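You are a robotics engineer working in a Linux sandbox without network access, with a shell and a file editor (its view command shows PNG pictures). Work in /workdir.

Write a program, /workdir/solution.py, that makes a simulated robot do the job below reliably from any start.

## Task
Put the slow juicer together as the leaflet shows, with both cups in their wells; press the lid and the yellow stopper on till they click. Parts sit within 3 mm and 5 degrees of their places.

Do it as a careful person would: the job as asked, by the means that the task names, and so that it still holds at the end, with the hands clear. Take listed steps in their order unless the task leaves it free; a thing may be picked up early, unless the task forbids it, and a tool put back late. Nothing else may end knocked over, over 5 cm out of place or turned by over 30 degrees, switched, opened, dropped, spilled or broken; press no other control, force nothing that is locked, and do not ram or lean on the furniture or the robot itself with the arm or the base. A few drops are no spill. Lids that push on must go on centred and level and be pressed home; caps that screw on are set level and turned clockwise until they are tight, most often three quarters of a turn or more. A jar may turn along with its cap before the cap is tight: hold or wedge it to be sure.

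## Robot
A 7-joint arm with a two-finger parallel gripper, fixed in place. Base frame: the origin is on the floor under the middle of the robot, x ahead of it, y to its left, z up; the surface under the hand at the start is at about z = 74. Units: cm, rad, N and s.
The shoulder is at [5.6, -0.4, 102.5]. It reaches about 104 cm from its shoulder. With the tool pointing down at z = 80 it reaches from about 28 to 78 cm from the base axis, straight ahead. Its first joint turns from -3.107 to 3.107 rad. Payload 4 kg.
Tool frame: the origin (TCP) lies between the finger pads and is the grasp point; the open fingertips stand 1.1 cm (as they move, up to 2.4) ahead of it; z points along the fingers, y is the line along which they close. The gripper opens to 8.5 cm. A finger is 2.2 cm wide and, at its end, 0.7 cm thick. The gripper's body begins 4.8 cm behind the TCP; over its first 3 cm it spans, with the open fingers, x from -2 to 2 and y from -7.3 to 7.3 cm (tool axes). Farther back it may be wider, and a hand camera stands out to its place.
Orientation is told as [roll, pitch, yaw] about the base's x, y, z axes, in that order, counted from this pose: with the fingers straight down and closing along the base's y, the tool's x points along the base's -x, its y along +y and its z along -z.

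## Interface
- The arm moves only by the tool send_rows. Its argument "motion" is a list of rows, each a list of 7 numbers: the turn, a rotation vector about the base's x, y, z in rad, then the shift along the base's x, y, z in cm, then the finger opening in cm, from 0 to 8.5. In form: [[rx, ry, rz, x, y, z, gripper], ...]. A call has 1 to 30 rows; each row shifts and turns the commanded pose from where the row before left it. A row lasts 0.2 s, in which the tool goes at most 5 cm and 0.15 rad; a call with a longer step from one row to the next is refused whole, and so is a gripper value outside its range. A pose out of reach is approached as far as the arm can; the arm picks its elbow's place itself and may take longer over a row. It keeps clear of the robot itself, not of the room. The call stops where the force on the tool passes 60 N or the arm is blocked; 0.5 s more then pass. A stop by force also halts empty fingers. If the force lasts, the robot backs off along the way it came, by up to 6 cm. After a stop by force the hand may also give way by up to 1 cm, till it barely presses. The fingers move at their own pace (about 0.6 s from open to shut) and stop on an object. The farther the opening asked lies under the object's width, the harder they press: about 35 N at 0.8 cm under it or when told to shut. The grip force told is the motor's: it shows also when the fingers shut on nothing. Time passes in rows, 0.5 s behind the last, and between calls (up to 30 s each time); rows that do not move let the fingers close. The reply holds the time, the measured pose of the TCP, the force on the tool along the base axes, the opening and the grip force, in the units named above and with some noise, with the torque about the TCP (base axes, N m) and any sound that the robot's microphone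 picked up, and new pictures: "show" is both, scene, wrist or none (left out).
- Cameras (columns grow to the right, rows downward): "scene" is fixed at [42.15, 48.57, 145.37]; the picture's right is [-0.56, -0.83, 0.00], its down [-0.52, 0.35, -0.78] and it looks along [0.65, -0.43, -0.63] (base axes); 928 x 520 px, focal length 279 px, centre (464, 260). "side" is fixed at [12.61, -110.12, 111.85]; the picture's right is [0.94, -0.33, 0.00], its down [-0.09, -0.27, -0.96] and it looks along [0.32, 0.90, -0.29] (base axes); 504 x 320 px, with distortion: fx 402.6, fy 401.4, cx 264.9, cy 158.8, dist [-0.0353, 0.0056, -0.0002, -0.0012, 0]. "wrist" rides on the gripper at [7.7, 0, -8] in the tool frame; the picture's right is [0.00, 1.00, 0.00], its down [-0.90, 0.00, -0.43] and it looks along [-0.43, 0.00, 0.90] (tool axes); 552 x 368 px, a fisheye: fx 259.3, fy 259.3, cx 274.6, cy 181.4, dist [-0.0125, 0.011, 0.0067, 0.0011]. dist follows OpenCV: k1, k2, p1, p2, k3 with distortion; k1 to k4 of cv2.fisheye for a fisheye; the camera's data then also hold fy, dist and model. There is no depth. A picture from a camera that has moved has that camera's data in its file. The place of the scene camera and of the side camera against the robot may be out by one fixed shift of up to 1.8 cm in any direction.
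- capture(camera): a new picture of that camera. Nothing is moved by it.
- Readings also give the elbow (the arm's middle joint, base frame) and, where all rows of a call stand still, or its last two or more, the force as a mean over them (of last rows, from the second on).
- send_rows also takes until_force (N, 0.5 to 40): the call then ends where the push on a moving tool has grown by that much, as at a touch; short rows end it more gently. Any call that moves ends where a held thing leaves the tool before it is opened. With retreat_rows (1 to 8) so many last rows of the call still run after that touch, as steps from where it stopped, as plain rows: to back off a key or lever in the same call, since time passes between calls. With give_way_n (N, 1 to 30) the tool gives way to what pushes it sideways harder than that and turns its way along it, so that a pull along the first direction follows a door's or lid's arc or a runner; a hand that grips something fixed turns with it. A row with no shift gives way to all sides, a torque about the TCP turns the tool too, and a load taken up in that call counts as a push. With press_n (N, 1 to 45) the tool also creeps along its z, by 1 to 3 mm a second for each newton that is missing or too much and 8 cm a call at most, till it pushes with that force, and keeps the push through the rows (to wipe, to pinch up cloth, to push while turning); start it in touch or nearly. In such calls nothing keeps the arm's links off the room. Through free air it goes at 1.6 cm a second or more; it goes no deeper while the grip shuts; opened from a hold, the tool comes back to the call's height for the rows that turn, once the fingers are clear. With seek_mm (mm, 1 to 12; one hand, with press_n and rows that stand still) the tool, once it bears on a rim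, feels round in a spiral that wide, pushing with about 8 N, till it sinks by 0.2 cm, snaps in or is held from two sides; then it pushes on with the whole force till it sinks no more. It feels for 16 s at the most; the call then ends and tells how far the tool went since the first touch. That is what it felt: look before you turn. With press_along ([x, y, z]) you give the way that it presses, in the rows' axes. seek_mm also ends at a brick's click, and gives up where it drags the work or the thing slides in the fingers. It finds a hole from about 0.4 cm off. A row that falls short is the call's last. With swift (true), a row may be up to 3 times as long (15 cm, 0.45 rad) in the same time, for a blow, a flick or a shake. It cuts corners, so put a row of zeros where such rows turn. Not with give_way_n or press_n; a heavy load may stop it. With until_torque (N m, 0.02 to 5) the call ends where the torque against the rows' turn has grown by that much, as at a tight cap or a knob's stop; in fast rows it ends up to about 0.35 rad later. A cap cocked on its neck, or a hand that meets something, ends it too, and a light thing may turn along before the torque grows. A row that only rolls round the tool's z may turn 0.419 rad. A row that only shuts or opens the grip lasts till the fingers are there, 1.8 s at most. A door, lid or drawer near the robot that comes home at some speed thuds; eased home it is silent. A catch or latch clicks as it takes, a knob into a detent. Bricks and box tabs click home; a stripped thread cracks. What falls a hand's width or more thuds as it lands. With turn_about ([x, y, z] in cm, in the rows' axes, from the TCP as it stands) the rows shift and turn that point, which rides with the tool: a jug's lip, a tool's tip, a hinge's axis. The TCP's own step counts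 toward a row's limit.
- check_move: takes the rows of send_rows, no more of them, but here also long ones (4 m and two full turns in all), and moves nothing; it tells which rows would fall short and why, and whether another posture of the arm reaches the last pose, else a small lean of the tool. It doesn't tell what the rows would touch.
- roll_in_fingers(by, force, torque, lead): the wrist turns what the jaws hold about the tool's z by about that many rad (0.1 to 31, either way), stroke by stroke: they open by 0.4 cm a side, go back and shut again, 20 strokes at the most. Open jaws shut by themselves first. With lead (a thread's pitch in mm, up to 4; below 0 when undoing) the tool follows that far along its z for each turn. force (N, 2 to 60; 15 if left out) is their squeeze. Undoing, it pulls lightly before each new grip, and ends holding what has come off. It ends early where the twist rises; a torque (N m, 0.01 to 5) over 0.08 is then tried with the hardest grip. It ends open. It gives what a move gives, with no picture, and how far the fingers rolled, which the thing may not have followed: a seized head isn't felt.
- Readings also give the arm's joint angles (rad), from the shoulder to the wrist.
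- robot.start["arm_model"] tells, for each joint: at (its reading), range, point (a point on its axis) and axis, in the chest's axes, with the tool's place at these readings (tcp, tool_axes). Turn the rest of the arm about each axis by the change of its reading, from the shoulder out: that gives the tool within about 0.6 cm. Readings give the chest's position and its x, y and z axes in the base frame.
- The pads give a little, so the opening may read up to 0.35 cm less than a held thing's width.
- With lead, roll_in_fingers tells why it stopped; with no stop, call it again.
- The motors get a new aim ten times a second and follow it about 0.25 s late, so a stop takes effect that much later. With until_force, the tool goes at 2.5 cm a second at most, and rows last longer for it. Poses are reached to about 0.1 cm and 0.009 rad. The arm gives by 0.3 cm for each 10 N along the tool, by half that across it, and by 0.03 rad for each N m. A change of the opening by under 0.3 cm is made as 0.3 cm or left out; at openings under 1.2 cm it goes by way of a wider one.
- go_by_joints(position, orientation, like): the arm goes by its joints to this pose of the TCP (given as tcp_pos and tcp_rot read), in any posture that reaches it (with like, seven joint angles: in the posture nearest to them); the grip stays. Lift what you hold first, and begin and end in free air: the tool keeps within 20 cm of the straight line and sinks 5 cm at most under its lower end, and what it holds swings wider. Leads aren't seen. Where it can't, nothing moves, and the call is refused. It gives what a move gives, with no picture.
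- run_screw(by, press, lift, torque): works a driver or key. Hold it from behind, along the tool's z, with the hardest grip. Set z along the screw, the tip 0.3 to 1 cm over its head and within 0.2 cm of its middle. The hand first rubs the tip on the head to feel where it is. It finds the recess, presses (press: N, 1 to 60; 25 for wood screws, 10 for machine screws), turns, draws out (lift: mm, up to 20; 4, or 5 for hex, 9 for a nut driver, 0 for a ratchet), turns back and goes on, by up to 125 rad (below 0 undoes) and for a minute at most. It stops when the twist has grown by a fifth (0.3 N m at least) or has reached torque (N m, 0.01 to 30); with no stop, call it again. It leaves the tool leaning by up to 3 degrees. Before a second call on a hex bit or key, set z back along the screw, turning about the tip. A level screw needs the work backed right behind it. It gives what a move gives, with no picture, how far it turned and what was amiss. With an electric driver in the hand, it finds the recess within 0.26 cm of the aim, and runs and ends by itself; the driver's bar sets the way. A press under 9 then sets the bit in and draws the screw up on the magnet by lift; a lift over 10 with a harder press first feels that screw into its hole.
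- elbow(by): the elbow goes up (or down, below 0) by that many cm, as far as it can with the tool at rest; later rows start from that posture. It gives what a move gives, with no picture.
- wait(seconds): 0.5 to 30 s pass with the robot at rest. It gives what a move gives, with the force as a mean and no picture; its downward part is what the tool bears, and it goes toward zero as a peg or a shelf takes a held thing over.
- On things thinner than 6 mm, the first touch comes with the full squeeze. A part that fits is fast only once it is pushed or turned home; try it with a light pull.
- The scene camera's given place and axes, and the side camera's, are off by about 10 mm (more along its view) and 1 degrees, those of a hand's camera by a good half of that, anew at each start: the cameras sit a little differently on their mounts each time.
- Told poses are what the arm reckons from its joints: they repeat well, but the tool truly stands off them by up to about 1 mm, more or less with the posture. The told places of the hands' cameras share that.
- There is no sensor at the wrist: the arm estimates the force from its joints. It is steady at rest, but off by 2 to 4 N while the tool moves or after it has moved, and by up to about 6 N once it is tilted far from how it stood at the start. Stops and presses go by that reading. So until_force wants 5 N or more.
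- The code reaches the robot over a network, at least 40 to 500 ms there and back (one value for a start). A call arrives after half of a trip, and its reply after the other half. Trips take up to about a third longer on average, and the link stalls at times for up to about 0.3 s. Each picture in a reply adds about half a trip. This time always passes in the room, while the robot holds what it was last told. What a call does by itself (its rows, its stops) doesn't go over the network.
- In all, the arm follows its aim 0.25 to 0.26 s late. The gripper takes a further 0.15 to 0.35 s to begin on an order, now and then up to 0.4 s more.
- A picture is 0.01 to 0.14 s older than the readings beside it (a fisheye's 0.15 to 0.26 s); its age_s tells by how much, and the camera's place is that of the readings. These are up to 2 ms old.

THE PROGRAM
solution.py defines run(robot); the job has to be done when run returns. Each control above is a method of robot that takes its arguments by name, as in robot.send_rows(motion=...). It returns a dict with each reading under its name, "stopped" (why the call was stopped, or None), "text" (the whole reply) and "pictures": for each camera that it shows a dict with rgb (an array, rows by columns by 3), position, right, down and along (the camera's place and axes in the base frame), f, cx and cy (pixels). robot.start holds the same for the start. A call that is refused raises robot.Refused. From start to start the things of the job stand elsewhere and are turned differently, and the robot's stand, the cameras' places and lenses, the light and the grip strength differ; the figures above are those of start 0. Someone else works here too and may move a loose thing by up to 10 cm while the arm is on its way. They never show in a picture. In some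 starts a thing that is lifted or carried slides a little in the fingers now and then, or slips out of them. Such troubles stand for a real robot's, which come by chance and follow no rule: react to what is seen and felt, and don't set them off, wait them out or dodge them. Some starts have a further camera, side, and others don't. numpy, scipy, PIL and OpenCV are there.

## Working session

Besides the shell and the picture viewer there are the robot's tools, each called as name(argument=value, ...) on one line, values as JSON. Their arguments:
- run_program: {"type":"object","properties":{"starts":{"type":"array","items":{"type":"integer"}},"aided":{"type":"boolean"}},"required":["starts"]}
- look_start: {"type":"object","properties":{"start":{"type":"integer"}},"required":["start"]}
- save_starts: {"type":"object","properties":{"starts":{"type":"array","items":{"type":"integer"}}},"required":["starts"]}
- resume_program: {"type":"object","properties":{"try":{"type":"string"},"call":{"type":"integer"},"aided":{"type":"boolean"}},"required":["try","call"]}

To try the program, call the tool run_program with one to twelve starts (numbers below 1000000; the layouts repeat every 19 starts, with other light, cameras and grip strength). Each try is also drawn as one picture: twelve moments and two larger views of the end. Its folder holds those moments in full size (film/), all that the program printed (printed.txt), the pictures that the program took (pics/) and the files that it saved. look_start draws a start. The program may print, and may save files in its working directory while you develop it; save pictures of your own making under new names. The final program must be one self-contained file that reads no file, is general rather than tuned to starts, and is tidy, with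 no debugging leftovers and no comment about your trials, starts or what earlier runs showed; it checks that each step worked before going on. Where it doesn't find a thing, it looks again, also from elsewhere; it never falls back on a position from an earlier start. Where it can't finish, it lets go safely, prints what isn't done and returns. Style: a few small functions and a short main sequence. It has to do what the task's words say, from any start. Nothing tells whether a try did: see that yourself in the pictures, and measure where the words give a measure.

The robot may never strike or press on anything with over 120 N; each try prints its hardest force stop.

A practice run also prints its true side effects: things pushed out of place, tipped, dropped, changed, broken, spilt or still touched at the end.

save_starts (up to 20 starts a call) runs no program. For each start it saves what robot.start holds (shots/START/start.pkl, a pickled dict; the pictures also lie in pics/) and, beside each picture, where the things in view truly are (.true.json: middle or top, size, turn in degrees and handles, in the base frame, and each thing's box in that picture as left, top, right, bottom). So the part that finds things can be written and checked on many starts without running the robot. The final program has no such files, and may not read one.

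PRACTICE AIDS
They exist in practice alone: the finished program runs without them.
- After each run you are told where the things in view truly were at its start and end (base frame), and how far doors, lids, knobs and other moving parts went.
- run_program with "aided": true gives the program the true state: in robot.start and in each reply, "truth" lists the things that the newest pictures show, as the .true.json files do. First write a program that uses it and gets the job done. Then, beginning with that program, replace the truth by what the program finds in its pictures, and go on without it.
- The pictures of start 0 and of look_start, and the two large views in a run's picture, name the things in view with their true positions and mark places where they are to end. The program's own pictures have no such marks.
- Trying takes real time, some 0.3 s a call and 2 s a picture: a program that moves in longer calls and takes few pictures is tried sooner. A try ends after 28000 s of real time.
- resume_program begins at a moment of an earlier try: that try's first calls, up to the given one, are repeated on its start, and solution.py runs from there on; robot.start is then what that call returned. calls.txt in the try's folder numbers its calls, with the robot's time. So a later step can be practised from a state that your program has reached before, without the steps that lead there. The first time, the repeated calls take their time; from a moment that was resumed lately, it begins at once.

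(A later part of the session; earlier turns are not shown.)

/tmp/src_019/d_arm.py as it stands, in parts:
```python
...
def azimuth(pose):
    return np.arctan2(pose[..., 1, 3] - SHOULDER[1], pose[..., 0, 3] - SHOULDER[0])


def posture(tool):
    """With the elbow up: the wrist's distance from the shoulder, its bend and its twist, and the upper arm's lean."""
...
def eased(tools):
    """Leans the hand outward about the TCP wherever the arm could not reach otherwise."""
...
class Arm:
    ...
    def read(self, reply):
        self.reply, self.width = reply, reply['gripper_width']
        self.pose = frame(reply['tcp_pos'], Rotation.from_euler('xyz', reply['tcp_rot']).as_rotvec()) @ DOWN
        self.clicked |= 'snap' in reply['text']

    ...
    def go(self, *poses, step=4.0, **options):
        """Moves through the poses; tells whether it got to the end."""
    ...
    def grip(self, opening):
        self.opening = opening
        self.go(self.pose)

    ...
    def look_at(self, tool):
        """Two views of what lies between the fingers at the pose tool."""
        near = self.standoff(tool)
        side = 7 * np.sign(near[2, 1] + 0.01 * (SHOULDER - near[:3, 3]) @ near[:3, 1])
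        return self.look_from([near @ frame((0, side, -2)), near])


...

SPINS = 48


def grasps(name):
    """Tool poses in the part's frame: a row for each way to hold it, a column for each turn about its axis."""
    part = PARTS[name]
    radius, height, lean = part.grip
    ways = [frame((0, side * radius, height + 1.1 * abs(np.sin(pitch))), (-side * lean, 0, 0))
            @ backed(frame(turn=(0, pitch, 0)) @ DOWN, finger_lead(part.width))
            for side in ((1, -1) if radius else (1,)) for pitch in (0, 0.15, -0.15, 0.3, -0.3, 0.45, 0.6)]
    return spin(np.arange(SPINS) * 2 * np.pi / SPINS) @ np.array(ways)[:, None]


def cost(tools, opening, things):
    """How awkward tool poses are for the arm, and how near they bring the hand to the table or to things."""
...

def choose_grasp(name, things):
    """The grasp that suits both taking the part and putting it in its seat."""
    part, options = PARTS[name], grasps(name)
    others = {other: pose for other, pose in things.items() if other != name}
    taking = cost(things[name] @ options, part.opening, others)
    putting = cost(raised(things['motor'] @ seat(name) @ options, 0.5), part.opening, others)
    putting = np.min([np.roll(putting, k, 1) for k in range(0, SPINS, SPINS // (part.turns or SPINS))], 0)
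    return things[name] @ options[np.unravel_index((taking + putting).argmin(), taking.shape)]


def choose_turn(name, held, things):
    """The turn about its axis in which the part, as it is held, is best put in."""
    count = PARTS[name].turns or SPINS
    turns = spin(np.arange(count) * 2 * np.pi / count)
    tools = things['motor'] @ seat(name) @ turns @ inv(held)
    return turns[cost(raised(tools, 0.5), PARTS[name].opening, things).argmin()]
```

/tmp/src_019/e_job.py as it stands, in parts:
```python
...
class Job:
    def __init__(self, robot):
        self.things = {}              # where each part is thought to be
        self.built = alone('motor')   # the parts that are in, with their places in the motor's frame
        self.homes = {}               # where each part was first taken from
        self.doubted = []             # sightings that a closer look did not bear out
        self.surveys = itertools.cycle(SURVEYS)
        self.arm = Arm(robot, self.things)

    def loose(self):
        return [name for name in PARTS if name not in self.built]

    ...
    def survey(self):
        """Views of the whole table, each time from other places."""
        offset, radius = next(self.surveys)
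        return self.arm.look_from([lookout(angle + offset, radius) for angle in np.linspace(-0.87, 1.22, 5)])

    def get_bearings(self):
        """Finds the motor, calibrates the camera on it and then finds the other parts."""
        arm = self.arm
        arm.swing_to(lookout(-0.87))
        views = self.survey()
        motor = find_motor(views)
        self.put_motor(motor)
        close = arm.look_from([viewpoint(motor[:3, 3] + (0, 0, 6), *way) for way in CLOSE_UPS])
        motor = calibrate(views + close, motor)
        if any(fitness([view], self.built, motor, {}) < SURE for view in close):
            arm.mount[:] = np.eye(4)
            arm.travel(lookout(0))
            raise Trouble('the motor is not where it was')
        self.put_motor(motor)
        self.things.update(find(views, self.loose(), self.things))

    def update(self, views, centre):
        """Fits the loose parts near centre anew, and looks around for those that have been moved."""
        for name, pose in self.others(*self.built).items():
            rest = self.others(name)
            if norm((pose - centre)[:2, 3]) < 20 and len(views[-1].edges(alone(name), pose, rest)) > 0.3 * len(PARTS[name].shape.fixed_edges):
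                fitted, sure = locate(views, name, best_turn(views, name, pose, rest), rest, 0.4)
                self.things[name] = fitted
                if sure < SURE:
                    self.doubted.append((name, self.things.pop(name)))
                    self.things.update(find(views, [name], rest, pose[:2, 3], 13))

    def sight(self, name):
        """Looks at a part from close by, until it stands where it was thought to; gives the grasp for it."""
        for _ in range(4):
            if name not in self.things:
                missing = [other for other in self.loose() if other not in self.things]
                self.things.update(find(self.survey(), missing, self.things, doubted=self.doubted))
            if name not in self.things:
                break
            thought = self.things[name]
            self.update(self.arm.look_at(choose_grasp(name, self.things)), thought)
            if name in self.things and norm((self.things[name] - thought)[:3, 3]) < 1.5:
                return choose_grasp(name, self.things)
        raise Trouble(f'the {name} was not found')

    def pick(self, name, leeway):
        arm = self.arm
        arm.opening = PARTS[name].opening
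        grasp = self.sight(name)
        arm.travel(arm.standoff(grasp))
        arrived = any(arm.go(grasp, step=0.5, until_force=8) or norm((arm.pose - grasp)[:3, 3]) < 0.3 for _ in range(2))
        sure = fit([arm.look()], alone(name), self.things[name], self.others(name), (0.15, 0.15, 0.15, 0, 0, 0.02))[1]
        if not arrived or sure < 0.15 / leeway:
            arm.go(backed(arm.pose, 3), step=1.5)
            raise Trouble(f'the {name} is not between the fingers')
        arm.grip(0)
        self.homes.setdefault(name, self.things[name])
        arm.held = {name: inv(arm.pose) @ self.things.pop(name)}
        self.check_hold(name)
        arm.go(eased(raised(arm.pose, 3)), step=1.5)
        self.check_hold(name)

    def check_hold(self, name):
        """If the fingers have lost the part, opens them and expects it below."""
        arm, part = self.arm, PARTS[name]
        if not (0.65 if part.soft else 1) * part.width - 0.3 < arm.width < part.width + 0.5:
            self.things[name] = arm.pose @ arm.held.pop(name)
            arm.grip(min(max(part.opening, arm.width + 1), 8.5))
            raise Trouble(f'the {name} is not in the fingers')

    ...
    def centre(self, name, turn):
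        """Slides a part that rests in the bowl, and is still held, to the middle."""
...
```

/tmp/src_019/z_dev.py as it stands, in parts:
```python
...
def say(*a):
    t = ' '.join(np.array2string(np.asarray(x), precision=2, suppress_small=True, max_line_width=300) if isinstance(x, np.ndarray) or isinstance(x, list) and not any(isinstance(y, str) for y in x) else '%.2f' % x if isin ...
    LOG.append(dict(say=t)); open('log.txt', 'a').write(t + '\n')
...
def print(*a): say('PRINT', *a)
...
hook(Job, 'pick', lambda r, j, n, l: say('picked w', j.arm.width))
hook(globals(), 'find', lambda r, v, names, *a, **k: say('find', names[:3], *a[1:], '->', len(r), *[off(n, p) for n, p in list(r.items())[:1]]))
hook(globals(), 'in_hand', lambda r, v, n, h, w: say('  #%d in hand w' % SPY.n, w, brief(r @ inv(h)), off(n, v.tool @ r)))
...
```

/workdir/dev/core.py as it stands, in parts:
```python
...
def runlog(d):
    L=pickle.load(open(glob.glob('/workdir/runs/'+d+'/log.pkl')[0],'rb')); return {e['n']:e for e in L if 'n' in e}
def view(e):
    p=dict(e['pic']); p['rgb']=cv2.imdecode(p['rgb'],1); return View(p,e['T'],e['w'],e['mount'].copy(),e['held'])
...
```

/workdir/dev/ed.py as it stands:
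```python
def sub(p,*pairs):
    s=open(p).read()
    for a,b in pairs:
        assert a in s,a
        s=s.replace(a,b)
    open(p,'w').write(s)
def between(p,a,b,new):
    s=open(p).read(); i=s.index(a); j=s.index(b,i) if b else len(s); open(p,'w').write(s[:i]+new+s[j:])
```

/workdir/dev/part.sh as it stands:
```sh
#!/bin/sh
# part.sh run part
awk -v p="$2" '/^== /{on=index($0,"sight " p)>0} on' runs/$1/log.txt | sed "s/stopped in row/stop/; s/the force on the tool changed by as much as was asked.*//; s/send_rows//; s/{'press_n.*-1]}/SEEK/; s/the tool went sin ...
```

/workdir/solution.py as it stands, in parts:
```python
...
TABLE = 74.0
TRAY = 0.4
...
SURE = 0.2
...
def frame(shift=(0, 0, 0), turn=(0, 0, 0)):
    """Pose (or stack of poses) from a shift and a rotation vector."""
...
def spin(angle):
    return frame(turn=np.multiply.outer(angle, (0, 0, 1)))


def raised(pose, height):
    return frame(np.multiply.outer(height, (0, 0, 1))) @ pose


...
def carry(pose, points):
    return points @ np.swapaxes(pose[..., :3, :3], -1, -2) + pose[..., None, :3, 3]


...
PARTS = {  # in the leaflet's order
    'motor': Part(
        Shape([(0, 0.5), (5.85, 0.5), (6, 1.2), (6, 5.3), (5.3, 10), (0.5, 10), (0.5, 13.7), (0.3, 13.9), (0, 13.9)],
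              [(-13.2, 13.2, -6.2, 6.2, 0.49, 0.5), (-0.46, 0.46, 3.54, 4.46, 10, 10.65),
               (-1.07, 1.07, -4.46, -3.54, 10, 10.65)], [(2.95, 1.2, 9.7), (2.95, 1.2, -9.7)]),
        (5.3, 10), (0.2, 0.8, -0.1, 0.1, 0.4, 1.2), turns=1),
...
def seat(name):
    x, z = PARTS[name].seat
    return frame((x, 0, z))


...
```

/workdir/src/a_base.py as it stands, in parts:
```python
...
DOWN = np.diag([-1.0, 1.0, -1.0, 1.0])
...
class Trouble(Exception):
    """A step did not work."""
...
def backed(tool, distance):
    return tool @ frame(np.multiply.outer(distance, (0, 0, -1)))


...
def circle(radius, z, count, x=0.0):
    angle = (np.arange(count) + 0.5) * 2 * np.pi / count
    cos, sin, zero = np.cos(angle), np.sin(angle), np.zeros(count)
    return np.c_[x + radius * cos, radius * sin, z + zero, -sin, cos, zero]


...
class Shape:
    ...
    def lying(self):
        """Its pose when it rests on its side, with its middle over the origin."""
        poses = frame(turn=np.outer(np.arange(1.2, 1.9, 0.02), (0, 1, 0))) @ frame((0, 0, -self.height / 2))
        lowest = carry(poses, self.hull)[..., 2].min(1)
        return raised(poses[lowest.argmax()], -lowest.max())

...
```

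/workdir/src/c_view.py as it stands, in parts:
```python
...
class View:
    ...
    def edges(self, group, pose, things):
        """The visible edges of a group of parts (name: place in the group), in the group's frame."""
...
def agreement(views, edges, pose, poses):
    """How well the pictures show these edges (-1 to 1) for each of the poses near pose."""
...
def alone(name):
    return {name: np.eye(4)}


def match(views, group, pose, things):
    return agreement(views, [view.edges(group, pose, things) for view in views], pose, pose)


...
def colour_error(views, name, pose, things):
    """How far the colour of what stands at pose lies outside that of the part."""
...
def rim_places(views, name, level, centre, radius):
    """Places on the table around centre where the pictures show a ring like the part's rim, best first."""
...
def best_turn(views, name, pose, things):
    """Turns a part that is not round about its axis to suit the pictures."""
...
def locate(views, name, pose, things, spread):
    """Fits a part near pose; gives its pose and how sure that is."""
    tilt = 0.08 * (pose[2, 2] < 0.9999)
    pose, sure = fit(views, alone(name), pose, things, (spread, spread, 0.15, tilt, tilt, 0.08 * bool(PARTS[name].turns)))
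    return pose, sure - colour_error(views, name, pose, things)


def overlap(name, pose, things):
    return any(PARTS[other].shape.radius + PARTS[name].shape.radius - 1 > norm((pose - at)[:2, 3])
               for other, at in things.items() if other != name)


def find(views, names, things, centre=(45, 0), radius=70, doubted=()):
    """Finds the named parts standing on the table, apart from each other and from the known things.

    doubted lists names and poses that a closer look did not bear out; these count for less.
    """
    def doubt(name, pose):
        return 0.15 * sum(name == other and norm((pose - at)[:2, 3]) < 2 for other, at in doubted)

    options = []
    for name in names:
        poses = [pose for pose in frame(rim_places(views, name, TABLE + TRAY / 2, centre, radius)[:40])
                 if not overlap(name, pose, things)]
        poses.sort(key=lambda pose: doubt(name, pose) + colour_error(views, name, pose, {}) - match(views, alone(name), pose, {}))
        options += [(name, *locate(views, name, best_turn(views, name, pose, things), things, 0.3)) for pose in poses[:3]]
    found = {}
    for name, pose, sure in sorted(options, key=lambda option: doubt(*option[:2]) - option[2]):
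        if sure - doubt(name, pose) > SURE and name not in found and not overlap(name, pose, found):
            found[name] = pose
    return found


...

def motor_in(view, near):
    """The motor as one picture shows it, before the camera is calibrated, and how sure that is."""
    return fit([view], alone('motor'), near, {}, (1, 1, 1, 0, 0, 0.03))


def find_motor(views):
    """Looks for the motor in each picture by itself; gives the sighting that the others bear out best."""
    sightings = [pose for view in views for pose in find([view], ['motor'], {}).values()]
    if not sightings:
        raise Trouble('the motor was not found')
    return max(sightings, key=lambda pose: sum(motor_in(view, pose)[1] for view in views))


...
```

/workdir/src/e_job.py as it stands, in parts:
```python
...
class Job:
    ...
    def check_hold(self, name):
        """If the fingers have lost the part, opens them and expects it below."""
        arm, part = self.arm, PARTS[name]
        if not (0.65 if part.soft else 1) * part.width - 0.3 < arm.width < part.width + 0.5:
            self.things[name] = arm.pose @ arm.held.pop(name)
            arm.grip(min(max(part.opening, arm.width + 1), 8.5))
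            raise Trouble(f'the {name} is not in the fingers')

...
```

View /tmp/a.png

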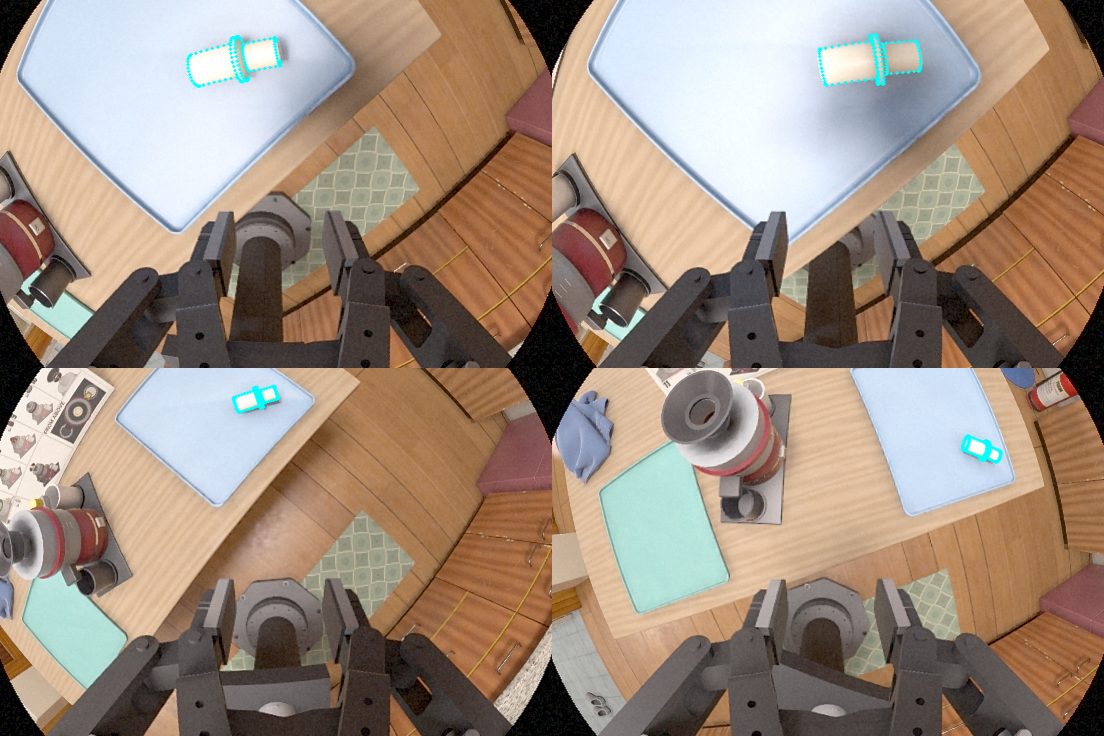

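```bash
cd /workdir && cat > /tmp/e5.py <<'EOF'
exec(open('/workdir/dev/ed.py').read())
between('src/c_view.py','def find(views','def motor_in','''def standing_poses(views, name, centre, radius):
    return list(frame(rim_places(views, name, TABLE + TRAY / 2, centre, radius)[:40]))


def lying_poses(views, name, centre):
    """Poses around centre in which the pictures suggest that the part lies on its side."""
    offsets = np.linspace(-18, 18, 81)
    places = frame([(centre[0] + x, centre[1] + y, TABLE + TRAY / 2) for x in offsets for y in offsets])
    best = []
    for lie in spin(np.arange(0, 2 * np.pi, 0.2)) @ PARTS[name].shape.lying():
        poses = places @ lie
        middle = poses[len(poses) // 2]
        worth = agreement(views, [view.edges(alone(name), middle, {})[::2] for view in views], middle, poses)
        best += list(poses[np.argsort(-worth)[:5]])
    return best


def find(views, guesses, things, doubted=()):
    """Finds parts, each from a list of guessed poses, apart from each other and from the known things.

    doubted lists names and poses that a closer look did not bear out; these count for less.
    """
    def doubt(name, pose):
        return 0.15 * sum(name == other and norm((pose - at)[:2, 3]) < 2 for other, at in doubted)

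    def misfit(name, pose):
        return doubt(name, pose) + colour_error(views, name, pose, {}) - match(views, alone(name), pose, {})

    options = []
    for name, poses in guesses:
        poses = sorted((pose for pose in poses if not overlap(name, pose, things)), key=lambda pose: misfit(name, pose))
        options += [(name, *locate(views, name, best_turn(views, name, pose, things), things, 0.3)) for pose in poses[:3]]
    found = {}
    for name, pose, sure in sorted(options, key=lambda option: doubt(*option[:2]) - option[2]):
        if sure - doubt(name, pose) > SURE and name not in found and not overlap(name, pose, found):
            found[name] = pose
    return found


''')
sub('src/c_view.py',
("def standing_poses(views, name, centre, radius):\n","def standing_poses(views, name, centre=(45, 0), radius=70):\n    \"\"\"Poses around centre in which the pictures suggest that the part stands on the table.\"\"\"\n"),
("    sightings = [pose for view in views for pose in find([view], ['motor'], {}).values()]\n",
"    sightings = [pose for view in views for pose in find([view], [('motor', standing_poses([view], 'motor'))], {}).values()]\n"))
sub('src/d_arm.py',
("def grasps(name):","def grasps(name, pitches):"),
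("for pitch in (0, 0.15, -0.15, 0.3, -0.3, 0.45, 0.6)]","for pitch in pitches]"),
("    part, options = PARTS[name], grasps(name)\n","    part, options = PARTS[name], grasps(name, PITCHES if things[name][2, 2] > 0.7 else STEEP_PITCHES)\n"),
("SPINS = 48\n","SPINS = 48\nPITCHES = 0, 0.15, -0.15, 0.3, -0.3, 0.45, 0.6\nSTEEP_PITCHES = -0.5, -0.65, -0.8, 0.8, 0.95, 1.1  # to stand up a part that has fallen over\n"))
sub('src/e_job.py',
("        self.doubted = [] ","        self.dropped = {}             # where parts have slipped out of the fingers\n        self.doubted = [] "),
("    def get_bearings(self):",'''    def look_for(self, names, views, *area):
        """Finds the named parts on the table; those that were dropped may lie on their sides."""
        guesses = [(name, standing_poses(views, name, *area)) for name in names]
        guesses += [(name, lying_poses(views, name, self.dropped[name])) for name in names if name in self.dropped]
        self.things.update(find(views, guesses, self.things, self.doubted))

    def get_bearings(self):'''),
("self.things.update(find(views, self.loose(), self.things))","self.look_for(self.loose(), views)"),
("self.things.update(find(views, [name], rest, pose[:2, 3], 13))","self.look_for([name], views, pose[:2, 3], 13)"),
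("""                missing = [other for other in self.loose() if other not in self.things]
                self.things.update(find(self.survey(), missing, self.things, doubted=self.doubted))
""","""                self.look_for([other for other in self.loose() if other not in self.things], self.survey())
"""),
("""            self.things[name] = arm.pose @ arm.held.pop(name)
""","""            lost, place = arm.pose @ arm.held.pop(name), self.things['motor'] @ seat(name)
            self.things[name] = place if norm((lost - place)[:2, 3]) < 1 else lost
            self.dropped[name] = lost[:2, 3]
"""))
sub('src/z_dev.py',("say('find', names[:3], *a[1:], '->', len(r)","say('find', [n for n, _ in names[:3]], '->', len(r)"))
EOF
python /tmp/e5.py && cat > dev/fault2.py <<'EOF'


# ---- injected faults
DROPPED = set()
_pick = Job.pick
def pick(j, name, leeway):
    _pick(j, name, leeway)
    if name not in DROPPED and name in ('pulp cup', 'juice cup', 'stopper', 'auger', 'pusher') and (name == 'pusher' or np.random.rand() < .6):
        DROPPED.add(name); a = j.arm; say('FAULT topple', name)
        tools = np.array([a.pose @ frame(turn=(0, s, 0)) for s in (.7, -.7, .6, -.6)])
        tools = raised(tools, 75.2 - carry(tools @ a.held[name], PARTS[name].shape.hull)[..., 2].min(1) + (name == 'stopper'))
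        if name == 'stopper': tools = np.array([raised(a.pose @ frame(turn=(0, -1., 0)), -.5)])
        upright = a.pose.copy()
        a.go(tools[cost(tools, 4, j.things).argmin()], step=1, until_force=10)
        a.grip(min(PARTS[name].width + 2, 8.5)); a.go(raised(a.pose, 8)); a.grip(0)
        a.held[name] = inv(a.pose) @ upright @ a.held[name]; j.check_hold(name)
Job.pick = pick
EOF
./build.sh && cat dev/fault2.py >> solution.py && python -c "import solution"; rm -rf __pycache__; cat > /tmp/t5.py <<'EOF'
exec(open('/workdir/dev/core.py').read())
L=runlog('019_start69'); caps=[e for e in L.values() if e['call']=='capture' and 'hopper' in e['built']]
es=caps[3:5]
views=[view(e) for e in es]; th={n:p for n,p in es[-1]['things'].items() if n!='pusher'}
r=find(views,[('pusher',standing_poses(views,'pusher',(66.9,.9),13)),('pusher',lying_poses(views,'pusher',(66.9,.9)))],th); p=r['pusher']; print(p)
for n in ('pusher',):
  for h in np.arange(0,6.28,.5):
    th[n]=frame((75.2,-2.5,74.3),(0,0,h))@PARTS[n].shape.lying()
    g=choose_grasp(n,th); held=inv(g)@th[n]; t=th['motor']@seat(n)@choose_turn(n,held,th)@inv(held); o={k:v for k,v in th.items() if k!=n}
    print(h,np.degrees(np.arccos(-g[2,2])).round(),np.array(posture(g)),cost(g[None],4.5,o),np.degrees(np.arccos(-t[2,2])).round(),np.array(posture(t)),cost(t[None],4.5,o))
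EOF
OMP_NUM_THREADS=1 python /tmp/t5.py
```

```text
[[ 0.03  0.99  0.17 74.52]
 [-0.1   0.17 -0.98  1.26]
 [-0.99  0.01  0.11 75.88]
 [ 0.    0.    0.    1.  ]]
0.0 22.0 [83.73  1.99 -0.03  1.24] [51387.92] 63.0 [64.33  1.65  2.07  0.81] [5.17]
0.5 47.0 [76.25  1.8   0.03  1.06] [125.68] 63.0 [64.33  1.65  2.07  0.81] [5.17]
1.0 30.0 [69.42  1.29  0.48  0.95] [0.53] 63.0 [64.33  1.65  2.07  0.81] [5.17]
1.5 40.0 [67.91  1.28  0.79  0.95] [0.76] 46.0 [43.47  0.37 -1.45  0.33] [1.9]
2.0 38.0 [59.33  0.85  1.01  0.86] [0.71] 46.0 [43.47  0.37 -1.45  0.33] [1.9]
2.5 38.0 [49.77  0.39  0.86  0.78] [0.71] 46.0 [43.47  0.37 -1.45  0.33] [1.9]
3.0 40.0 [47.86  0.37  1.25  0.77] [0.84] 46.0 [43.47  0.37 -1.45  0.33] [1.9]
3.5 38.0 [50.7   0.46 -1.32  0.78] [0.76] 46.0 [43.47  0.37 -1.45  0.33] [1.9]
4.0 38.0 [54.84  0.64 -1.    0.82] [0.71] 46.0 [43.47  0.37 -1.45  0.33] [1.9]
4.5 38.0 [65.92  1.17 -1.    0.92] [0.71] 46.0 [43.47  0.37 -1.45  0.33] [1.9]
5.0 36.0 [68.84  1.29 -0.56  0.95] [0.64] 54.0 [64.53  1.6   2.    0.77] [3.48]
5.5 41.0 [71.9   1.5  -0.1   0.99] [2.56] 63.0 [64.33  1.65  2.07  0.81] [5.17]
6.0 35.0 [81.95  1.95  0.03  1.2 ] [13662.87] 63.0 [64.33  1.65  2.07  0.81] [5.17]
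```

run_program(starts=[68,70,72,73,75,76], aided=true)

```text
start 68: the program ran to its end; ended at 458 s after 193 calls; force stops 0; side effects: none; picture: runs/020_start68/film.png
truly, at the start (base frame, cm): juicer motor middle [46.8, -17.0, 80.9], turned -17.0 degrees; juice cup middle [32.5, -53.2, 78.4], turned -93.0 degrees; pulp cup middle [32.9, 25.2, 78.4], turned -86.0 degrees; juicer bowl middle [53.8, 19.3, 77.4], turned -86.0 degrees; seal ring middle [41.9, -34.1, 74.9], turned -93.0 degrees; wiper frame middle [41.4, 9.2, 77.3], turned -86.0 degrees; strainer middle [54.2, -37.7, 77.8], turned -93.0 degrees; auger middle [41.4, -43.1, 78.1], turned -93.0 degrees; hopper middle [42.0, 23.3, 76.2], turned -86.0 degrees; pusher middle [33.0, -41.7, 78.5], turned -93.0 degrees; juicer lid middle [52.1, -51.1, 78.3], turned -93.0 degrees; spout stopper middle [33.4, -33.7, 75.4], turned -93.0 degrees; blue draining tray middle [44.4, -44.2, 74.6], turned -93.0 degrees
truly, at the end (base frame, cm): juicer motor middle [46.8, -17.0, 80.9], turned -17.0 degrees; juice cup middle [56.0, -19.9, 78.8], turned 84.0 degrees; pulp cup middle [37.5, -14.0, 78.8], turned -178.0 degrees; juicer bowl middle [47.1, -17.0, 87.0], turned -17.0 degrees; seal ring middle [41.9, -34.1, 74.9], turned -93.0 degrees; wiper frame middle [41.4, 9.2, 77.3], turned -86.0 degrees; strainer middle [54.2, -37.7, 77.8], turned -93.0 degrees; auger middle [41.5, -43.1, 78.1], turned -93.0 degrees; hopper middle [42.0, 23.3, 76.2], turned -86.0 degrees; pusher middle [32.9, -41.4, 78.5], turned -94.0 degrees; juicer lid middle [52.1, -51.1, 78.3], turned -93.0 degrees; spout stopper middle [35.2, -36.6, 75.5], turned 157.0 degrees; teal draining tray middle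 [45.0, 16.4, 74.6], turned -86.0 degrees

start 70: the program ran to its end; ended at 299 s after 127 calls; force stops 0; side effects: none; picture: runs/020_start70/film.png
truly, at the start (base frame, cm): juicer motor middle [44.5, -22.9, 80.9], turned -147.0 degrees; juice cup middle [36.0, -65.8, 78.4], turned -82.0 degrees; pulp cup middle [30.2, 25.6, 78.0], turned -80.0 degrees; juicer bowl middle [53.8, 8.6, 77.4], turned -90.0 degrees; seal ring middle [41.8, -45.4, 74.9], turned -82.0 degrees; wiper frame middle [40.8, -0.7, 77.3], turned -90.0 degrees; strainer middle [54.6, -46.7, 77.8], turned -82.0 degrees; auger middle [43.0, -54.3, 78.1], turned -82.0 degrees; hopper middle [42.3, 13.3, 76.2], turned -90.0 degrees; pusher middle [34.5, -54.4, 78.5], turned -82.0 degrees; juicer lid middle [54.9, -60.2, 78.3], turned -82.0 degrees; spout stopper middle [33.4, -46.5, 75.4], turned -82.0 degrees; blue draining tray middle [46.1, -54.9, 74.6], turned -82.0 degrees
truly, at the end (base frame, cm): juicer motor middle [44.5, -22.9, 80.9], turned -147.0 degrees; juice cup middle [35.0, -63.9, 77.2], turned -155.0 degrees; pulp cup middle [52.6, -17.6, 78.8], turned -101.0 degrees; juicer bowl middle [53.8, 8.6, 77.4], turned -90.0 degrees; seal ring middle [41.8, -45.4, 74.9], turned -82.0 degrees; wiper frame middle [40.8, -0.7, 77.3], turned -90.0 degrees; strainer middle [54.6, -46.7, 77.8], turned -82.0 degrees; auger middle [43.0, -54.3, 78.1], turned -82.0 degrees; hopper middle [42.3, 13.3, 76.2], turned -90.0 degrees; pusher middle [34.5, -54.4, 78.5], turned -82.0 degrees; juicer lid middle [54.9, -60.2, 78.3], turned -82.0 degrees; spout stopper middle [33.4, -46.5, 75.4], turned -82.0 degrees; teal draining tray middle [44.8, 6.3, 74.6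], turned -90.0 degrees

start 72: the program ran to its end; ended at 936 s after 401 calls; force stops 0; side effects: none; picture: runs/020_start72/film.png
truly, at the start (base frame, cm): juicer motor middle [53.1, 28.5, 80.9], turned 62.0 degrees; juice cup middle [70.1, -9.3, 78.4], turned -46.0 degrees; pulp cup middle [10.7, 60.1, 78.0], turned -82.0 degrees; juicer bowl middle [31.9, 58.3, 77.4], turned -45.0 degrees; seal ring middle [62.6, 10.6, 74.9], turned -46.0 degrees; wiper frame middle [29.3, 42.5, 77.3], turned -45.0 degrees; strainer middle [71.4, 15.7, 77.8], turned -158.0 degrees; auger middle [68.9, 4.1, 78.1], turned -46.0 degrees; hopper middle [20.5, 53.5, 76.2], turned -45.0 degrees; pusher middle [62.1, -1.1, 78.5], turned -46.0 degrees; juicer lid middle [82.0, 6.4, 78.3], turned -46.0 degrees; spout stopper middle [56.5, 4.6, 75.4], turned -46.0 degrees; teal draining tray middle [27.2, 50.3, 74.6], turned -45.0 degrees
truly, at the end (base frame, cm): juicer motor middle [53.1, 28.5, 80.9], turned 62.0 degrees; juice cup middle [57.5, 37.0, 78.8], turned 6.0 degrees; pulp cup middle [48.5, 19.9, 78.8], turned -151.0 degrees; juicer bowl middle [53.0, 28.7, 87.0], turned 62.0 degrees; seal ring middle [53.0, 28.5, 85.8], turned 17.0 degrees; wiper frame middle [53.0, 28.6, 88.2], turned -117.0 degrees; strainer middle [52.9, 28.6, 88.7], turned -130.0 degrees; auger middle [53.0, 28.5, 89.0], turned 69.0 degrees; hopper middle [52.9, 28.5, 97.3], turned -156.0 degrees; pusher middle [52.9, 28.5, 97.0], turned 26.0 degrees; juicer lid middle [53.0, 28.5, 93.0], turned -17.0 degrees; spout stopper middle [56.6, 35.5, 87.6], turned -63.0 degrees; blue draining tray middle [71.7, 5.5, 74.6], turned -46.0 degrees

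start 73: the program ran to its end; ended at 281 s after 110 calls; force stops 0; side effects: none; picture: runs/020_start73/film.png
truly, at the start (base frame, cm): juicer motor middle [42.5, 29.3, 80.9], turned 52.0 degrees; juice cup middle [67.4, -13.1, 78.4], turned -51.0 degrees; pulp cup middle [8.5, 43.8, 78.4], turned 113.0 degrees; juicer bowl middle [26.9, 54.4, 77.4], turned -48.0 degrees; seal ring middle [61.8, 7.5, 74.9], turned -51.0 degrees; wiper frame middle [22.8, 36.7, 77.3], turned 46.0 degrees; strainer middle [73.5, 12.9, 77.8], turned -51.0 degrees; auger middle [67.5, 0.5, 78.1], turned -51.0 degrees; hopper middle [15.2, 50.3, 76.2], turned -48.0 degrees; pusher middle [60.2, -4.1, 78.5], turned -51.0 degrees; juicer lid middle [80.7, 1.5, 78.3], turned -51.0 degrees; spout stopper middle [55.2, 2.2, 75.4], turned -51.0 degrees
truly, at the end (base frame, cm): juicer motor middle [42.5, 29.3, 80.9], turned 52.0 degrees; juice cup middle [67.4, -13.1, 78.4], turned -51.0 degrees; pulp cup middle [9.3, 40.3, 78.8], turned 116.0 degrees; juicer bowl middle [26.9, 54.4, 77.4], turned -48.0 degrees; seal ring middle [61.8, 7.5, 74.9], turned -51.0 degrees; wiper frame middle [22.8, 36.7, 77.3], turned 46.0 degrees; strainer middle [73.5, 12.9, 77.8], turned -51.0 degrees; auger middle [67.5, 0.5, 78.1], turned -51.0 degrees; hopper middle [15.2, 50.3, 76.2], turned -48.0 degrees; pusher middle [60.2, -4.1, 78.5], turned -51.0 degrees; juicer lid middle [80.7, 1.5, 78.3], turned -51.0 degrees; spout stopper middle [55.2, 2.2, 75.4], turned -51.0 degrees; blue draining tray middle [70.4, 1.5, 74.6], turned -51.0 degrees

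start 75: the program ran to its end; ended at 656 s after 314 calls; force stops 0; side effects: none; picture: runs/020_start75/film.png
truly, at the start (base frame, cm): juicer motor middle [40.5, 25.4, 80.9], turned 51.0 degrees; juice cup middle [62.4, -8.4, 78.4], turned -51.0 degrees; pulp cup middle [2.8, 51.6, 78.0], turned -152.0 degrees; juicer bowl middle [29.3, 55.8, 77.4], turned -40.0 degrees; seal ring middle [56.6, 12.1, 74.9], turned -51.0 degrees; wiper frame middle [28.2, 39.9, 77.3], turned -40.0 degrees; strainer middle [68.3, 20.7, 77.8], turned 98.0 degrees; auger middle [62.3, 5.1, 78.1], turned -51.0 degrees; hopper middle [18.4, 50.0, 76.2], turned -40.0 degrees; pusher middle [55.1, 0.5, 78.5], turned -51.0 degrees; juicer lid middle [75.6, 6.3, 78.3], turned -51.0 degrees; spout stopper middle [50.0, 6.7, 75.4], turned -51.0 degrees; blue draining tray middle [65.2, 6.3, 74.6], turned -51.0 degrees
truly, at the end (base frame, cm): juicer motor middle [40.5, 25.4, 80.9], turned 51.0 degrees; juice cup middle [46.5, 32.9, 78.8], turned -7.0 degrees; pulp cup middle [34.3, 17.9, 78.8], turned 141.0 degrees; juicer bowl middle [40.7, 25.4, 87.0], turned 50.0 degrees; seal ring middle [40.6, 25.3, 85.8], turned -87.0 degrees; wiper frame middle [40.6, 25.3, 88.2], turned -38.0 degrees; strainer middle [40.6, 25.3, 88.7], turned 119.0 degrees; auger middle [66.6, 5.6, 78.7], turned -50.0 degrees; hopper middle [18.4, 50.0, 76.2], turned -40.0 degrees; pusher middle [55.2, 0.3, 78.5], turned -50.0 degrees; juicer lid middle [75.9, 6.3, 78.3], turned -51.0 degrees; spout stopper middle [45.6, 31.3, 87.6], turned -4.0 degrees; blue draining tray middle [65.3, 6.2, 74.6], turned -50.0 degrees

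start 76: the program ran to its end; ended at 579 s after 300 calls; force stops 0; side effects: none; picture: runs/020_start76/film.png
truly, at the start (base frame, cm): juicer motor middle [49.9, -23.8, 80.9], turned 45.0 degrees; juice cup middle [31.7, -64.7, 78.4], turned -87.0 degrees; pulp cup middle [40.6, 26.9, 78.0], turned -128.0 degrees; juicer bowl middle [53.8, 8.6, 77.4], turned -90.0 degrees; seal ring middle [39.3, -44.9, 74.9], turned -87.0 degrees; wiper frame middle [40.8, -0.7, 77.3], turned -90.0 degrees; strainer middle [51.3, -45.4, 77.8], turned 69.0 degrees; auger middle [39.7, -53.8, 78.1], turned -87.0 degrees; hopper middle [42.3, 13.3, 76.2], turned -90.0 degrees; pusher middle [31.2, -53.2, 78.5], turned -87.0 degrees; juicer lid middle [51.0, -60.8, 78.3], turned -87.0 degrees; spout stopper middle [30.8, -45.2, 75.4], turned -87.0 degrees; juicer leaflet middle [76.8, -27.8, 87.3], turned -93.0 degrees; blue draining tray middle [42.7, -54.7, 74.6], turned -87.0 degrees
truly, at the end (base frame, cm): juicer motor middle [49.9, -23.8, 80.9], turned 45.0 degrees; juice cup middle [56.7, -16.9, 78.8], turned 89.0 degrees; pulp cup middle [43.0, -30.8, 78.8], turned -152.0 degrees; juicer bowl middle [50.0, -23.7, 87.0], turned 45.0 degrees; seal ring middle [49.9, -23.8, 85.8], turned -36.0 degrees; wiper frame middle [49.9, -23.9, 88.2], turned -134.0 degrees; strainer middle [49.8, -23.8, 88.7], turned 85.0 degrees; auger middle [40.9, -50.8, 77.0], turned -180.0 degrees; hopper middle [42.3, 13.3, 76.2], turned -90.0 degrees; pusher middle [32.4, -53.5, 78.5], turned -86.0 degrees; juicer lid middle [52.4, -60.6, 78.3], turned -86.0 degrees; spout stopper middle [55.4, -18.2, 87.6], turned 99.0 degrees; teal draining tray middle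 [44.8, 6.3, 74.6], turned -90.0 degrees
```

```bash
cd /workdir && for s in 68 70 72 73 75 76; do echo "# $s"; grep "PRINT\|FAULT\|Error\|TRUTH\|^find\|== " runs/020_start$s/log.txt | awk '/FAULT/{on=1} on' | sed 's/PRINT Trouble: //; s/is not in the fingers/nif/; s/ posture.*//; s/== #[0-9]* //' | grep -v "tilt 0/0$" | cut -c1-90| uniq | tr '\n' '|'; echo; done
```

```text
# 68
FAULT topple juice cup|the juice cup nif.|find ['juice cup', 'juice cup'] -> 1 err [ 0.05 -0.15  0.08] tilt 88/88|sight juice cup err [ 0.17 -0.01  0.03] tilt 89/88|FAULT topple stopper|the stopper nif.|find ['stopper', 'stopper'] -> 1 err [-0.07 -0.02 -0.  ] tilt 94/88|sight stopper err [-0.07 -0.02 -0.  ] tilt 94/88|the stopper is not between the fingers.|sight stopper err [-0.07 -0.02 -0.  ] tilt 94/88|the stopper is not between the fingers.|sight stopper err [-0.07 -0.02 -0.  ] tilt 94/88|the stopper is not between the fingers.|sight stopper err [-0.07 -0.02 -0.  ] tilt 94/88|the stopper is not between the fingers.|sight stopper err [-0.07 -0.02 -0.  ] tilt 94/88|the stopper is not between the fingers.|sight stopper err [-0.07 -0.02 -0.  ] tilt 94/88|the stopper is not between the fingers.|PRINT Not in place: stopper, seal, wiper, strainer, auger, lid, hopper, pusher.|
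# 70
FAULT topple pulp cup|the pulp cup nif.|find ['pulp cup', 'pulp cup'] -> 0|the pulp cup was not found.|find ['pulp cup', 'pulp cup'] -> 1 err [-0.38  0.85 -0.41] tilt 0/16|FAULT topple juice cup|the juice cup nif.|find ['juice cup', 'juice cup'] -> 1 err [10.02 -1.7  -0.43] tilt 92/88|the arm was stopped on its way: out of reach.|PRINT Not in place: juice cup, bowl, stopper, seal, wiper, strainer, auger, lid, hopper, p|
# 72
FAULT topple pulp cup|the pulp cup nif.|   TRUTH ('strainer', {'name': 'strainer', 'centre': [69.4, 19.8, 78.4], 'size': [9.1, 9.1|the arm was stopped on its way: stopped in row 3: the held thing left the tool; the comman|the strainer nif.|find ['strainer', 'strainer'] -> 1 err [11.52 13.21  0.02] tilt 75/10|find ['strainer', 'strainer'] -> 0|find ['strainer', 'strainer'] -> 1 err [ 0.13  0.05 -0.62] tilt 0/10|sight strainer err [-0.08  0.07 -0.24] tilt 0/10|the strainer is not between the fingers.|sight strainer err [ 0.02 -0.07 -0.22] tilt 0/10|FAULT topple pusher|the pusher nif.|find ['pusher', 'pusher'] -> 0|find ['pusher', 'pusher'] -> 1 err [-6.82 29.58  1.42] tilt 0/83|find ['pusher', 'pusher'] -> 1 err [-18.23   8.08  -0.24] tilt 84/83|find ['pusher', 'pusher'] -> 1 err [-0.09  0.   -0.15] tilt 83/83|sight pusher err [-0.06 -0.02 -0.11] tilt 83/83|PRINT The juicer is put together.|
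# 73
FAULT topple pulp cup|the pulp cup nif.|find ['pulp cup', 'pulp cup'] -> 1 err [ 0.55  0.26 -0.4 ] tilt 0/12|sight pulp cup err [ 0.51  0.51 -0.08] tilt 0/12|the pulp cup is not between the fingers.|find ['pulp cup', 'pulp cup'] -> 0|the pulp cup was not found.|find ['pulp cup', 'pulp cup'] -> 0|the pulp cup was not found.|find ['pulp cup', 'pulp cup'] -> 0|the pulp cup was not found.|find ['pulp cup', 'pulp cup'] -> 0|the pulp cup was not found.|find ['pulp cup', 'pulp cup'] -> 0|the pulp cup was not found.|PRINT Not in place: pulp cup, juice cup, bowl, stopper, seal, wiper, strainer, auger, lid,|
# 75
FAULT topple pulp cup|the pulp cup nif.|FAULT topple stopper|the stopper nif.|FAULT topple auger|the auger nif.|find ['auger', 'auger'] -> 0|the auger was not found.|find ['auger', 'auger'] -> 0|the auger was not found.|find ['auger', 'auger'] -> 0|the auger was not found.|find ['auger', 'auger'] -> 0|the auger was not found.|find ['auger', 'auger'] -> 0|the auger was not found.|find ['auger', 'auger'] -> 0|the auger was not found.|PRINT Not in place: auger, lid, hopper, pusher.|
# 76
FAULT topple pulp cup|the pulp cup nif.|FAULT topple juice cup|the juice cup nif.|find ['juice cup', 'juice cup'] -> 1 err [ 5.92 -2.68 -0.15] tilt 84/88|find ['juice cup', 'juice cup'] -> 1 err [ 0.   -0.05  0.02] tilt 86/88|sight juice cup err [0.08 0.02 0.03] tilt 89/88|   TRUTH ('auger', {'name': 'auger', 'centre': [41.1, -54.0, 78.1], 'size': [5.4, 5.4, 7.4|the auger nif.|FAULT topple auger|the auger nif.|find ['auger', 'auger'] -> 1 err [ 0.23 -0.16 -0.82] tilt 102/96|the arm was stopped on its way: out of reach.|PRINT Not in place: auger, lid, hopper, pusher.|
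```

```bash
cd /workdir && dev/part.sh 020_start72 strainer | head -32; dev/part.sh 020_start76 auger | head -30; dev/part.sh 020_start68 stopper | sed -n 5,16p; cat dev/calls.py
```

```text
== #192 sight strainer err [-0.21  0.08 -0.11] tilt 0/0
   #194 436s  {uf: 8} [68.94 19.52 82.54] F [ 1.  -0.2  1.2] w 2.02
      sure strainer 0.54
picked w 0.58
   #198 442s  {} [67.57 20.79 92.95] F [ 0.   0.5 -0.1] w 0.00 stop 3: the held thing left the tool; the commanded pose is now the measured one
   TRUTH ('strainer', {'name': 'strainer', 'centre': [69.4, 19.8, 78.4], 'size': [9.1, 9.1, 6.9], 'yaw': -157.0, 'tilt': 10, 'foot_top_z': [73.9, 82.9]})
PRINT Trouble: the arm was stopped on its way: stop 3: the held thing left the tool; the commanded pose is now the measured one.
PRINT Trouble: the strainer is not in the fingers.
find ['strainer', 'strainer'] -> 1 err [11.52 13.21  0.02] tilt 75/10
find ['strainer', 'strainer'] -> 0
find ['strainer', 'strainer'] -> 1 err [ 0.13  0.05 -0.62] tilt 0/10
== #224 sight strainer err [-0.08  0.07 -0.24] tilt 0/10
   #226 545s  {uf: 8} [67.25 23.49 84.84] F [ 0.8 -0.4  0.8] w 2.02 stop 14: 
   #227 547s  {uf: 8} [67.13 23.58 84.88] F [ 0.1 -0.2  1.7] w 2.02 stop 3: 
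      sure strainer 0.22
PRINT Trouble: the strainer is not between the fingers.
== #233 sight strainer err [ 0.02 -0.07 -0.22] tilt 0/10
   #235 563s  {uf: 8} [69.81 15.37 82.99] F [ 0.2 -0.4  1. ] w 2.02
      sure strainer 0.19
picked w 0.61
  #240 in hand w 0.61 [ 0.19  0.01  0.74  0.   -0.11 -0.01] err [-0.31  0.03 -0.31] tilt 6/5
      motor err [-0.18 -0.09 -0.03] tilt 0/0 goal [54.5 24.5 94.3]
  #242 in hand w 0.61 [ 0.03 -0.   -0.19 -0.01  0.01 -0.01] err [-0.17 -0.04 -0.23] tilt 1/2
      motor err [-0.17 -0.07 -0.03] tilt 0/0 goal [54.47 24.52 94.11]
   #244 579s  {uf: 8} [54.49 24.49 95.11] F [ 0.5 -0.5 -0.3] w 0.61
   #247 589s  {uf: 6} [54.55 24.49 93.98] F [-0.4  0.4 -0.1] w 0.61 stop 5: 
      lowered, left -0.13 err [-0.16 -0.03 -0.25] tilt 0/0
      centre [-0.12  0.06  0.05] 0.63 [54.55 24.49 93.98] [-0.4  0.4 -0.1]
      centre [ 0.03 -0.04  0.03] 0.62 [54.4  24.62 93.98] [ 0.2 -0.2  1.3]
  #257 seat [-0.02  0.07 -0.08] [0.01 0.   0.  ] err [-0.16 -0.05 -0.07] tilt 0/0 true err [ 0.1  -0.1   0.05] tilt 0/0
== #257 sight auger err [ 0.01 -0.1  -0.  ] tilt 0/0
   #259 499s  {uf: 8} [ 40.99 -53.95  82.68] F [ 0.7  0.5 -0.8] w 5.00
      sure auger 0.35
   #262 503s  {} [ 40.89 -53.93  85.73] F [-2.4 -0.5 -0.2] w 2.12 stop 3: the held thing left the tool; the commanded pose is now the measured one
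   TRUTH ('auger', {'name': 'auger', 'centre': [41.1, -54.0, 78.1], 'size': [5.4, 5.4, 7.4], 'yaw': -87.0, 'tilt': 0, 'foot_top_z': [74.4, 81.8]})
PRINT Trouble: the auger is not in the fingers.
find ['auger', 'auger'] -> 1 err [-0.08 -0.04 -0.01] tilt 0/0
== #273 sight auger err [-0.07 -0.06 -0.01] tilt 0/0
   #275 524s  {uf: 8} [ 40.99 -54.07  82.67] F [0.8 1.7 0.2] w 5.08
      sure auger 0.36
picked w 3.16
FAULT topple auger
   #279 529s  {uf: 10} [ 41.   -54.05  83.28] F [-1.9  1.  -2.7] w 3.16
PRINT Trouble: the auger is not in the fingers.
find ['auger', 'auger'] -> 1 err [ 0.23 -0.16 -0.82] tilt 102/96
   #288 546s  {} [ 50.01 -61.65  90.87] F [ 0.   0.3 -0.8] w 5.00 out of reach, approached as far as the arm can: row 8 (row 8: the arm is stretched; short 
   #289 548s go_by_joints  [ 50.07 -61.66 100.9 ] F [-1.6  0.2 -1.2] w 5.00
PRINT Trouble: the arm was stopped on its way: out of reach.
   #290 552s  {} [ 50.85 -62.23  91.76] F [0.  0.7 0.5] w 5.00 out of reach, approached as far as the arm can: row 12 (row 12: joint 4 at its end (1 is a
   #291 554s go_by_joints  [ 50.86 -62.2  101.7 ] F [-1.2 -0.8 -0.4] w 5.00
PRINT Trouble: the arm was stopped on its way: out of reach.
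   #292 558s  {} [ 51.03 -62.42  92.  ] F [-1.2  0.1 -2. ] w 5.00 out of reach, approached as far as the arm can: row 12 (row 12: joint 4 at its end (1 is a
   #293 560s go_by_joints  [ 51.   -62.44 101.99] F [-1.5 -0.3 -1.2] w 5.00
PRINT Trouble: the arm was stopped on its way: out of reach.
   #294 564s  {} [ 50.94 -62.3   91.81] F [-1.8  1.3  1.2] w 5.00 out of reach, approached as far as the arm can: row 12 (row 12: joint 4 at its end (1 is a
   #295 566s go_by_joints  [ 50.96 -62.25 101.85] F [-1.8 -0.6 -1.1] w 5.00
PRINT Trouble: the arm was stopped on its way: out of reach.
   #296 570s  {} [ 51.03 -62.43  91.98] F [ 0.1  0.  -1.2] w 5.00 out of reach, approached as far as the arm can: row 12 (row 12: joint 4 at its end (1 is a
   #297 571s go_by_joints  [ 50.99 -62.41 101.93] F [-1.  0.  0.] w 5.00
PRINT Trouble: the arm was stopped on its way: out of reach.
FAULT topple stopper
   #130 324s  {uf: 10} [ 33.66 -33.65  79.92] F [-0.1  1.1  0.5] w 1.95
PRINT Trouble: the stopper is not in the fingers.
find ['stopper', 'stopper'] -> 1 err [-0.07 -0.02 -0.  ] tilt 94/88
== #142 sight stopper err [-0.07 -0.02 -0.  ] tilt 94/88
   #144 359s  {uf: 8} [ 33.89 -38.84  79.06] F [-1.2 -1.5  1.3] w 4.00 stop 25: 
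   #145 360s  {uf: 8} [ 33.86 -38.76  79.04] F [-0.6  0.4  3.2] w 4.00 stop 3: 
      sure stopper 0.00
PRINT Trouble: the stopper is not between the fingers.
== #151 sight stopper err [-0.07 -0.02 -0.  ] tilt 94/88
   #153 377s  {uf: 8} [ 33.84 -39.03  79.08] F [ 1.  -0.3  1.3] w 4.00 stop 24: 
   #154 378s  {uf: 8} [ 33.82 -38.92  79.03] F [ 0.8 -2.4  3.7] w 4.00 stop 3: 
import sys
exec(open('/workdir/dev/core.py').read())
L=runlog(sys.argv[1]); a,b=int(sys.argv[2]),int(sys.argv[3])
prev=None
for n in range(max(a-1,1),b+1):
    if n not in L: continue
    e=L[n]; o=e['o']
    if e['call']=='capture': print(n,'capture'); continue
    s=''
    if e['call']=='send_rows':
        m=np.array(e['kw']['motion']); s='rows %d sum %s g %.1f'%(len(m),m[:,3:6].sum(0),m[-1,6])
        if prev is not None: s+=' miss %s'%(np.array(o['tcp_pos'])-prev-m[:,3:6].sum(0))
    prev=np.array(o['tcp_pos'])
    extra=[l[:200] for l in o['text'].split('\n') if not l.startswith(('t:', 'tcp', 'contact', 'wrist_t', 'gripper', 'joint', 'elbow', 'chest', 'mean force'))]
    print(n,e['call'][:5],s,'pos',prev,'F',np.array(o['contact_force']),'w',o['gripper_width'],'q',np.array(o.get('joint angles',o.get('joint_angles',0))),*extra)
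```

```bash
cd /workdir && cat > /tmp/e6.py <<'EOF'
exec(open('/workdir/dev/ed.py').read())
sub('src/c_view.py',
('''def lying_poses(''','''def leaning_poses(name, standing):
    """Poses like the best standing ones in which the part leans, as on the edge of a tray."""
    rim = frame((0, 0, PARTS[name].rim[1]))
    leans = frame((0, 0, 0.5), np.vstack([circle(tilt, 0, 8)[:, :3] for tilt in (0.13, 0.26)]))
    return [pose @ rim @ lean @ inv(rim) for pose in standing[:6] for lean in leans]


def lying_poses('''),
('''    """Finds parts, each from a list of guessed poses, apart from each other and from the known things.

    doubted lists names and poses that a closer look did not bear out; these count for less.
    """
    def doubt(name, pose):
        return 0.15 * sum(name == other and norm((pose - at)[:2, 3]) < 2 for other, at in doubted)
''','''    """Finds parts, each from a list of guessed poses, apart from each other and from the known things.

    Poses count for less if they are not upright, or if a closer look has not borne them out (doubted).
    """
    def doubt(name, pose):
        return 0.04 * (pose[2, 2] < 0.9999) + 0.15 * sum(name == other and norm((pose - at)[:2, 3]) < 2 for other, at in doubted)
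'''))
sub('src/d_arm.py',
('''def choose_grasp(name, things):
    """The grasp that suits both taking the part and putting it in its seat."""''','''def choose_grasp(name, things, failed=()):
    """The grasp that suits both taking the part and putting it in its seat, and is unlike those that failed."""'''),
('''    taking = cost(things[name] @ options, part.opening, others)
''','''    tools = things[name] @ options
    taking = cost(tools, part.opening, others)
    for tool in failed:
        taking += 3 * np.exp(-(((tools - tool) * (1, 1, 1, 0.3)) ** 2).sum((-1, -2)))
'''),
("    return things[name] @ options[np.unravel_index(","    return tools[np.unravel_index("))
sub('src/e_job.py',
('''        """Finds the named parts on the table; those that were dropped may lie on their sides."""
        guesses = [(name, standing_poses(views, name, *area)) for name in names]
        guesses += [(name, lying_poses(views, name, self.dropped[name])) for name in names if name in self.dropped]
''','''        """Finds the named parts on the table; those that were dropped may lean or lie on their sides."""
        guesses = []
        for name in names:
            standing = standing_poses(views, name, *area)
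            guesses.append((name, standing))
            if name in self.dropped:
                guesses += [(name, leaning_poses(name, standing)), (name, lying_poses(views, name, self.dropped[name]))]
'''),
("        self.surveys = ","        self.failed = []              # grasps that the hand did not get to\n        self.surveys = "),
("self.update(self.arm.look_at(choose_grasp(name, self.things)), thought)","""grasp = choose_grasp(name, self.things, self.failed)
            self.update(self.arm.look_at(grasp if reachable(grasp) else eased(frame(thought[:3, 3]) @ spin(azimuth(thought)) @ DOWN)), thought)"""),
("return choose_grasp(name, self.things)","return choose_grasp(name, self.things, self.failed)"),
("""            arm.go(backed(arm.pose, 3), step=1.5)
            raise Trouble(f'the {name} is not between""","""            self.failed.append(grasp)
            arm.go(backed(arm.pose, 3), step=1.5)
            raise Trouble(f'the {name} is not between"""))
EOF
python /tmp/e6.py; grep -n "def sight" -A18 src/e_job.py
```

```text
78:    def sight(self, name):
79-        """Looks at a part from close by, until it stands where it was thought to; gives the grasp for it."""
80-        for _ in range(4):
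81-            if name not in self.things:
82-                self.look_for([other for other in self.loose() if other not in self.things], self.survey())
83-            if name not in self.things:
84-                break
85-            thought = self.things[name]
86-            grasp = choose_grasp(name, self.things, self.failed)
87-            self.update(self.arm.look_at(grasp if reachable(grasp) else eased(frame(thought[:3, 3]) @ spin(azimuth(thought)) @ DOWN)), thought)
88-            if name in self.things and norm((self.things[name] - thought)[:3, 3]) < 1.5:
89-                return choose_grasp(name, self.things, self.failed)
90-        raise Trouble(f'the {name} was not found')
91-
92-    def pick(self, name, leeway):
93-        arm = self.arm
94-        arm.opening = PARTS[name].opening
95-        grasp = self.sight(name)
96-        arm.travel(arm.standoff(grasp))
```

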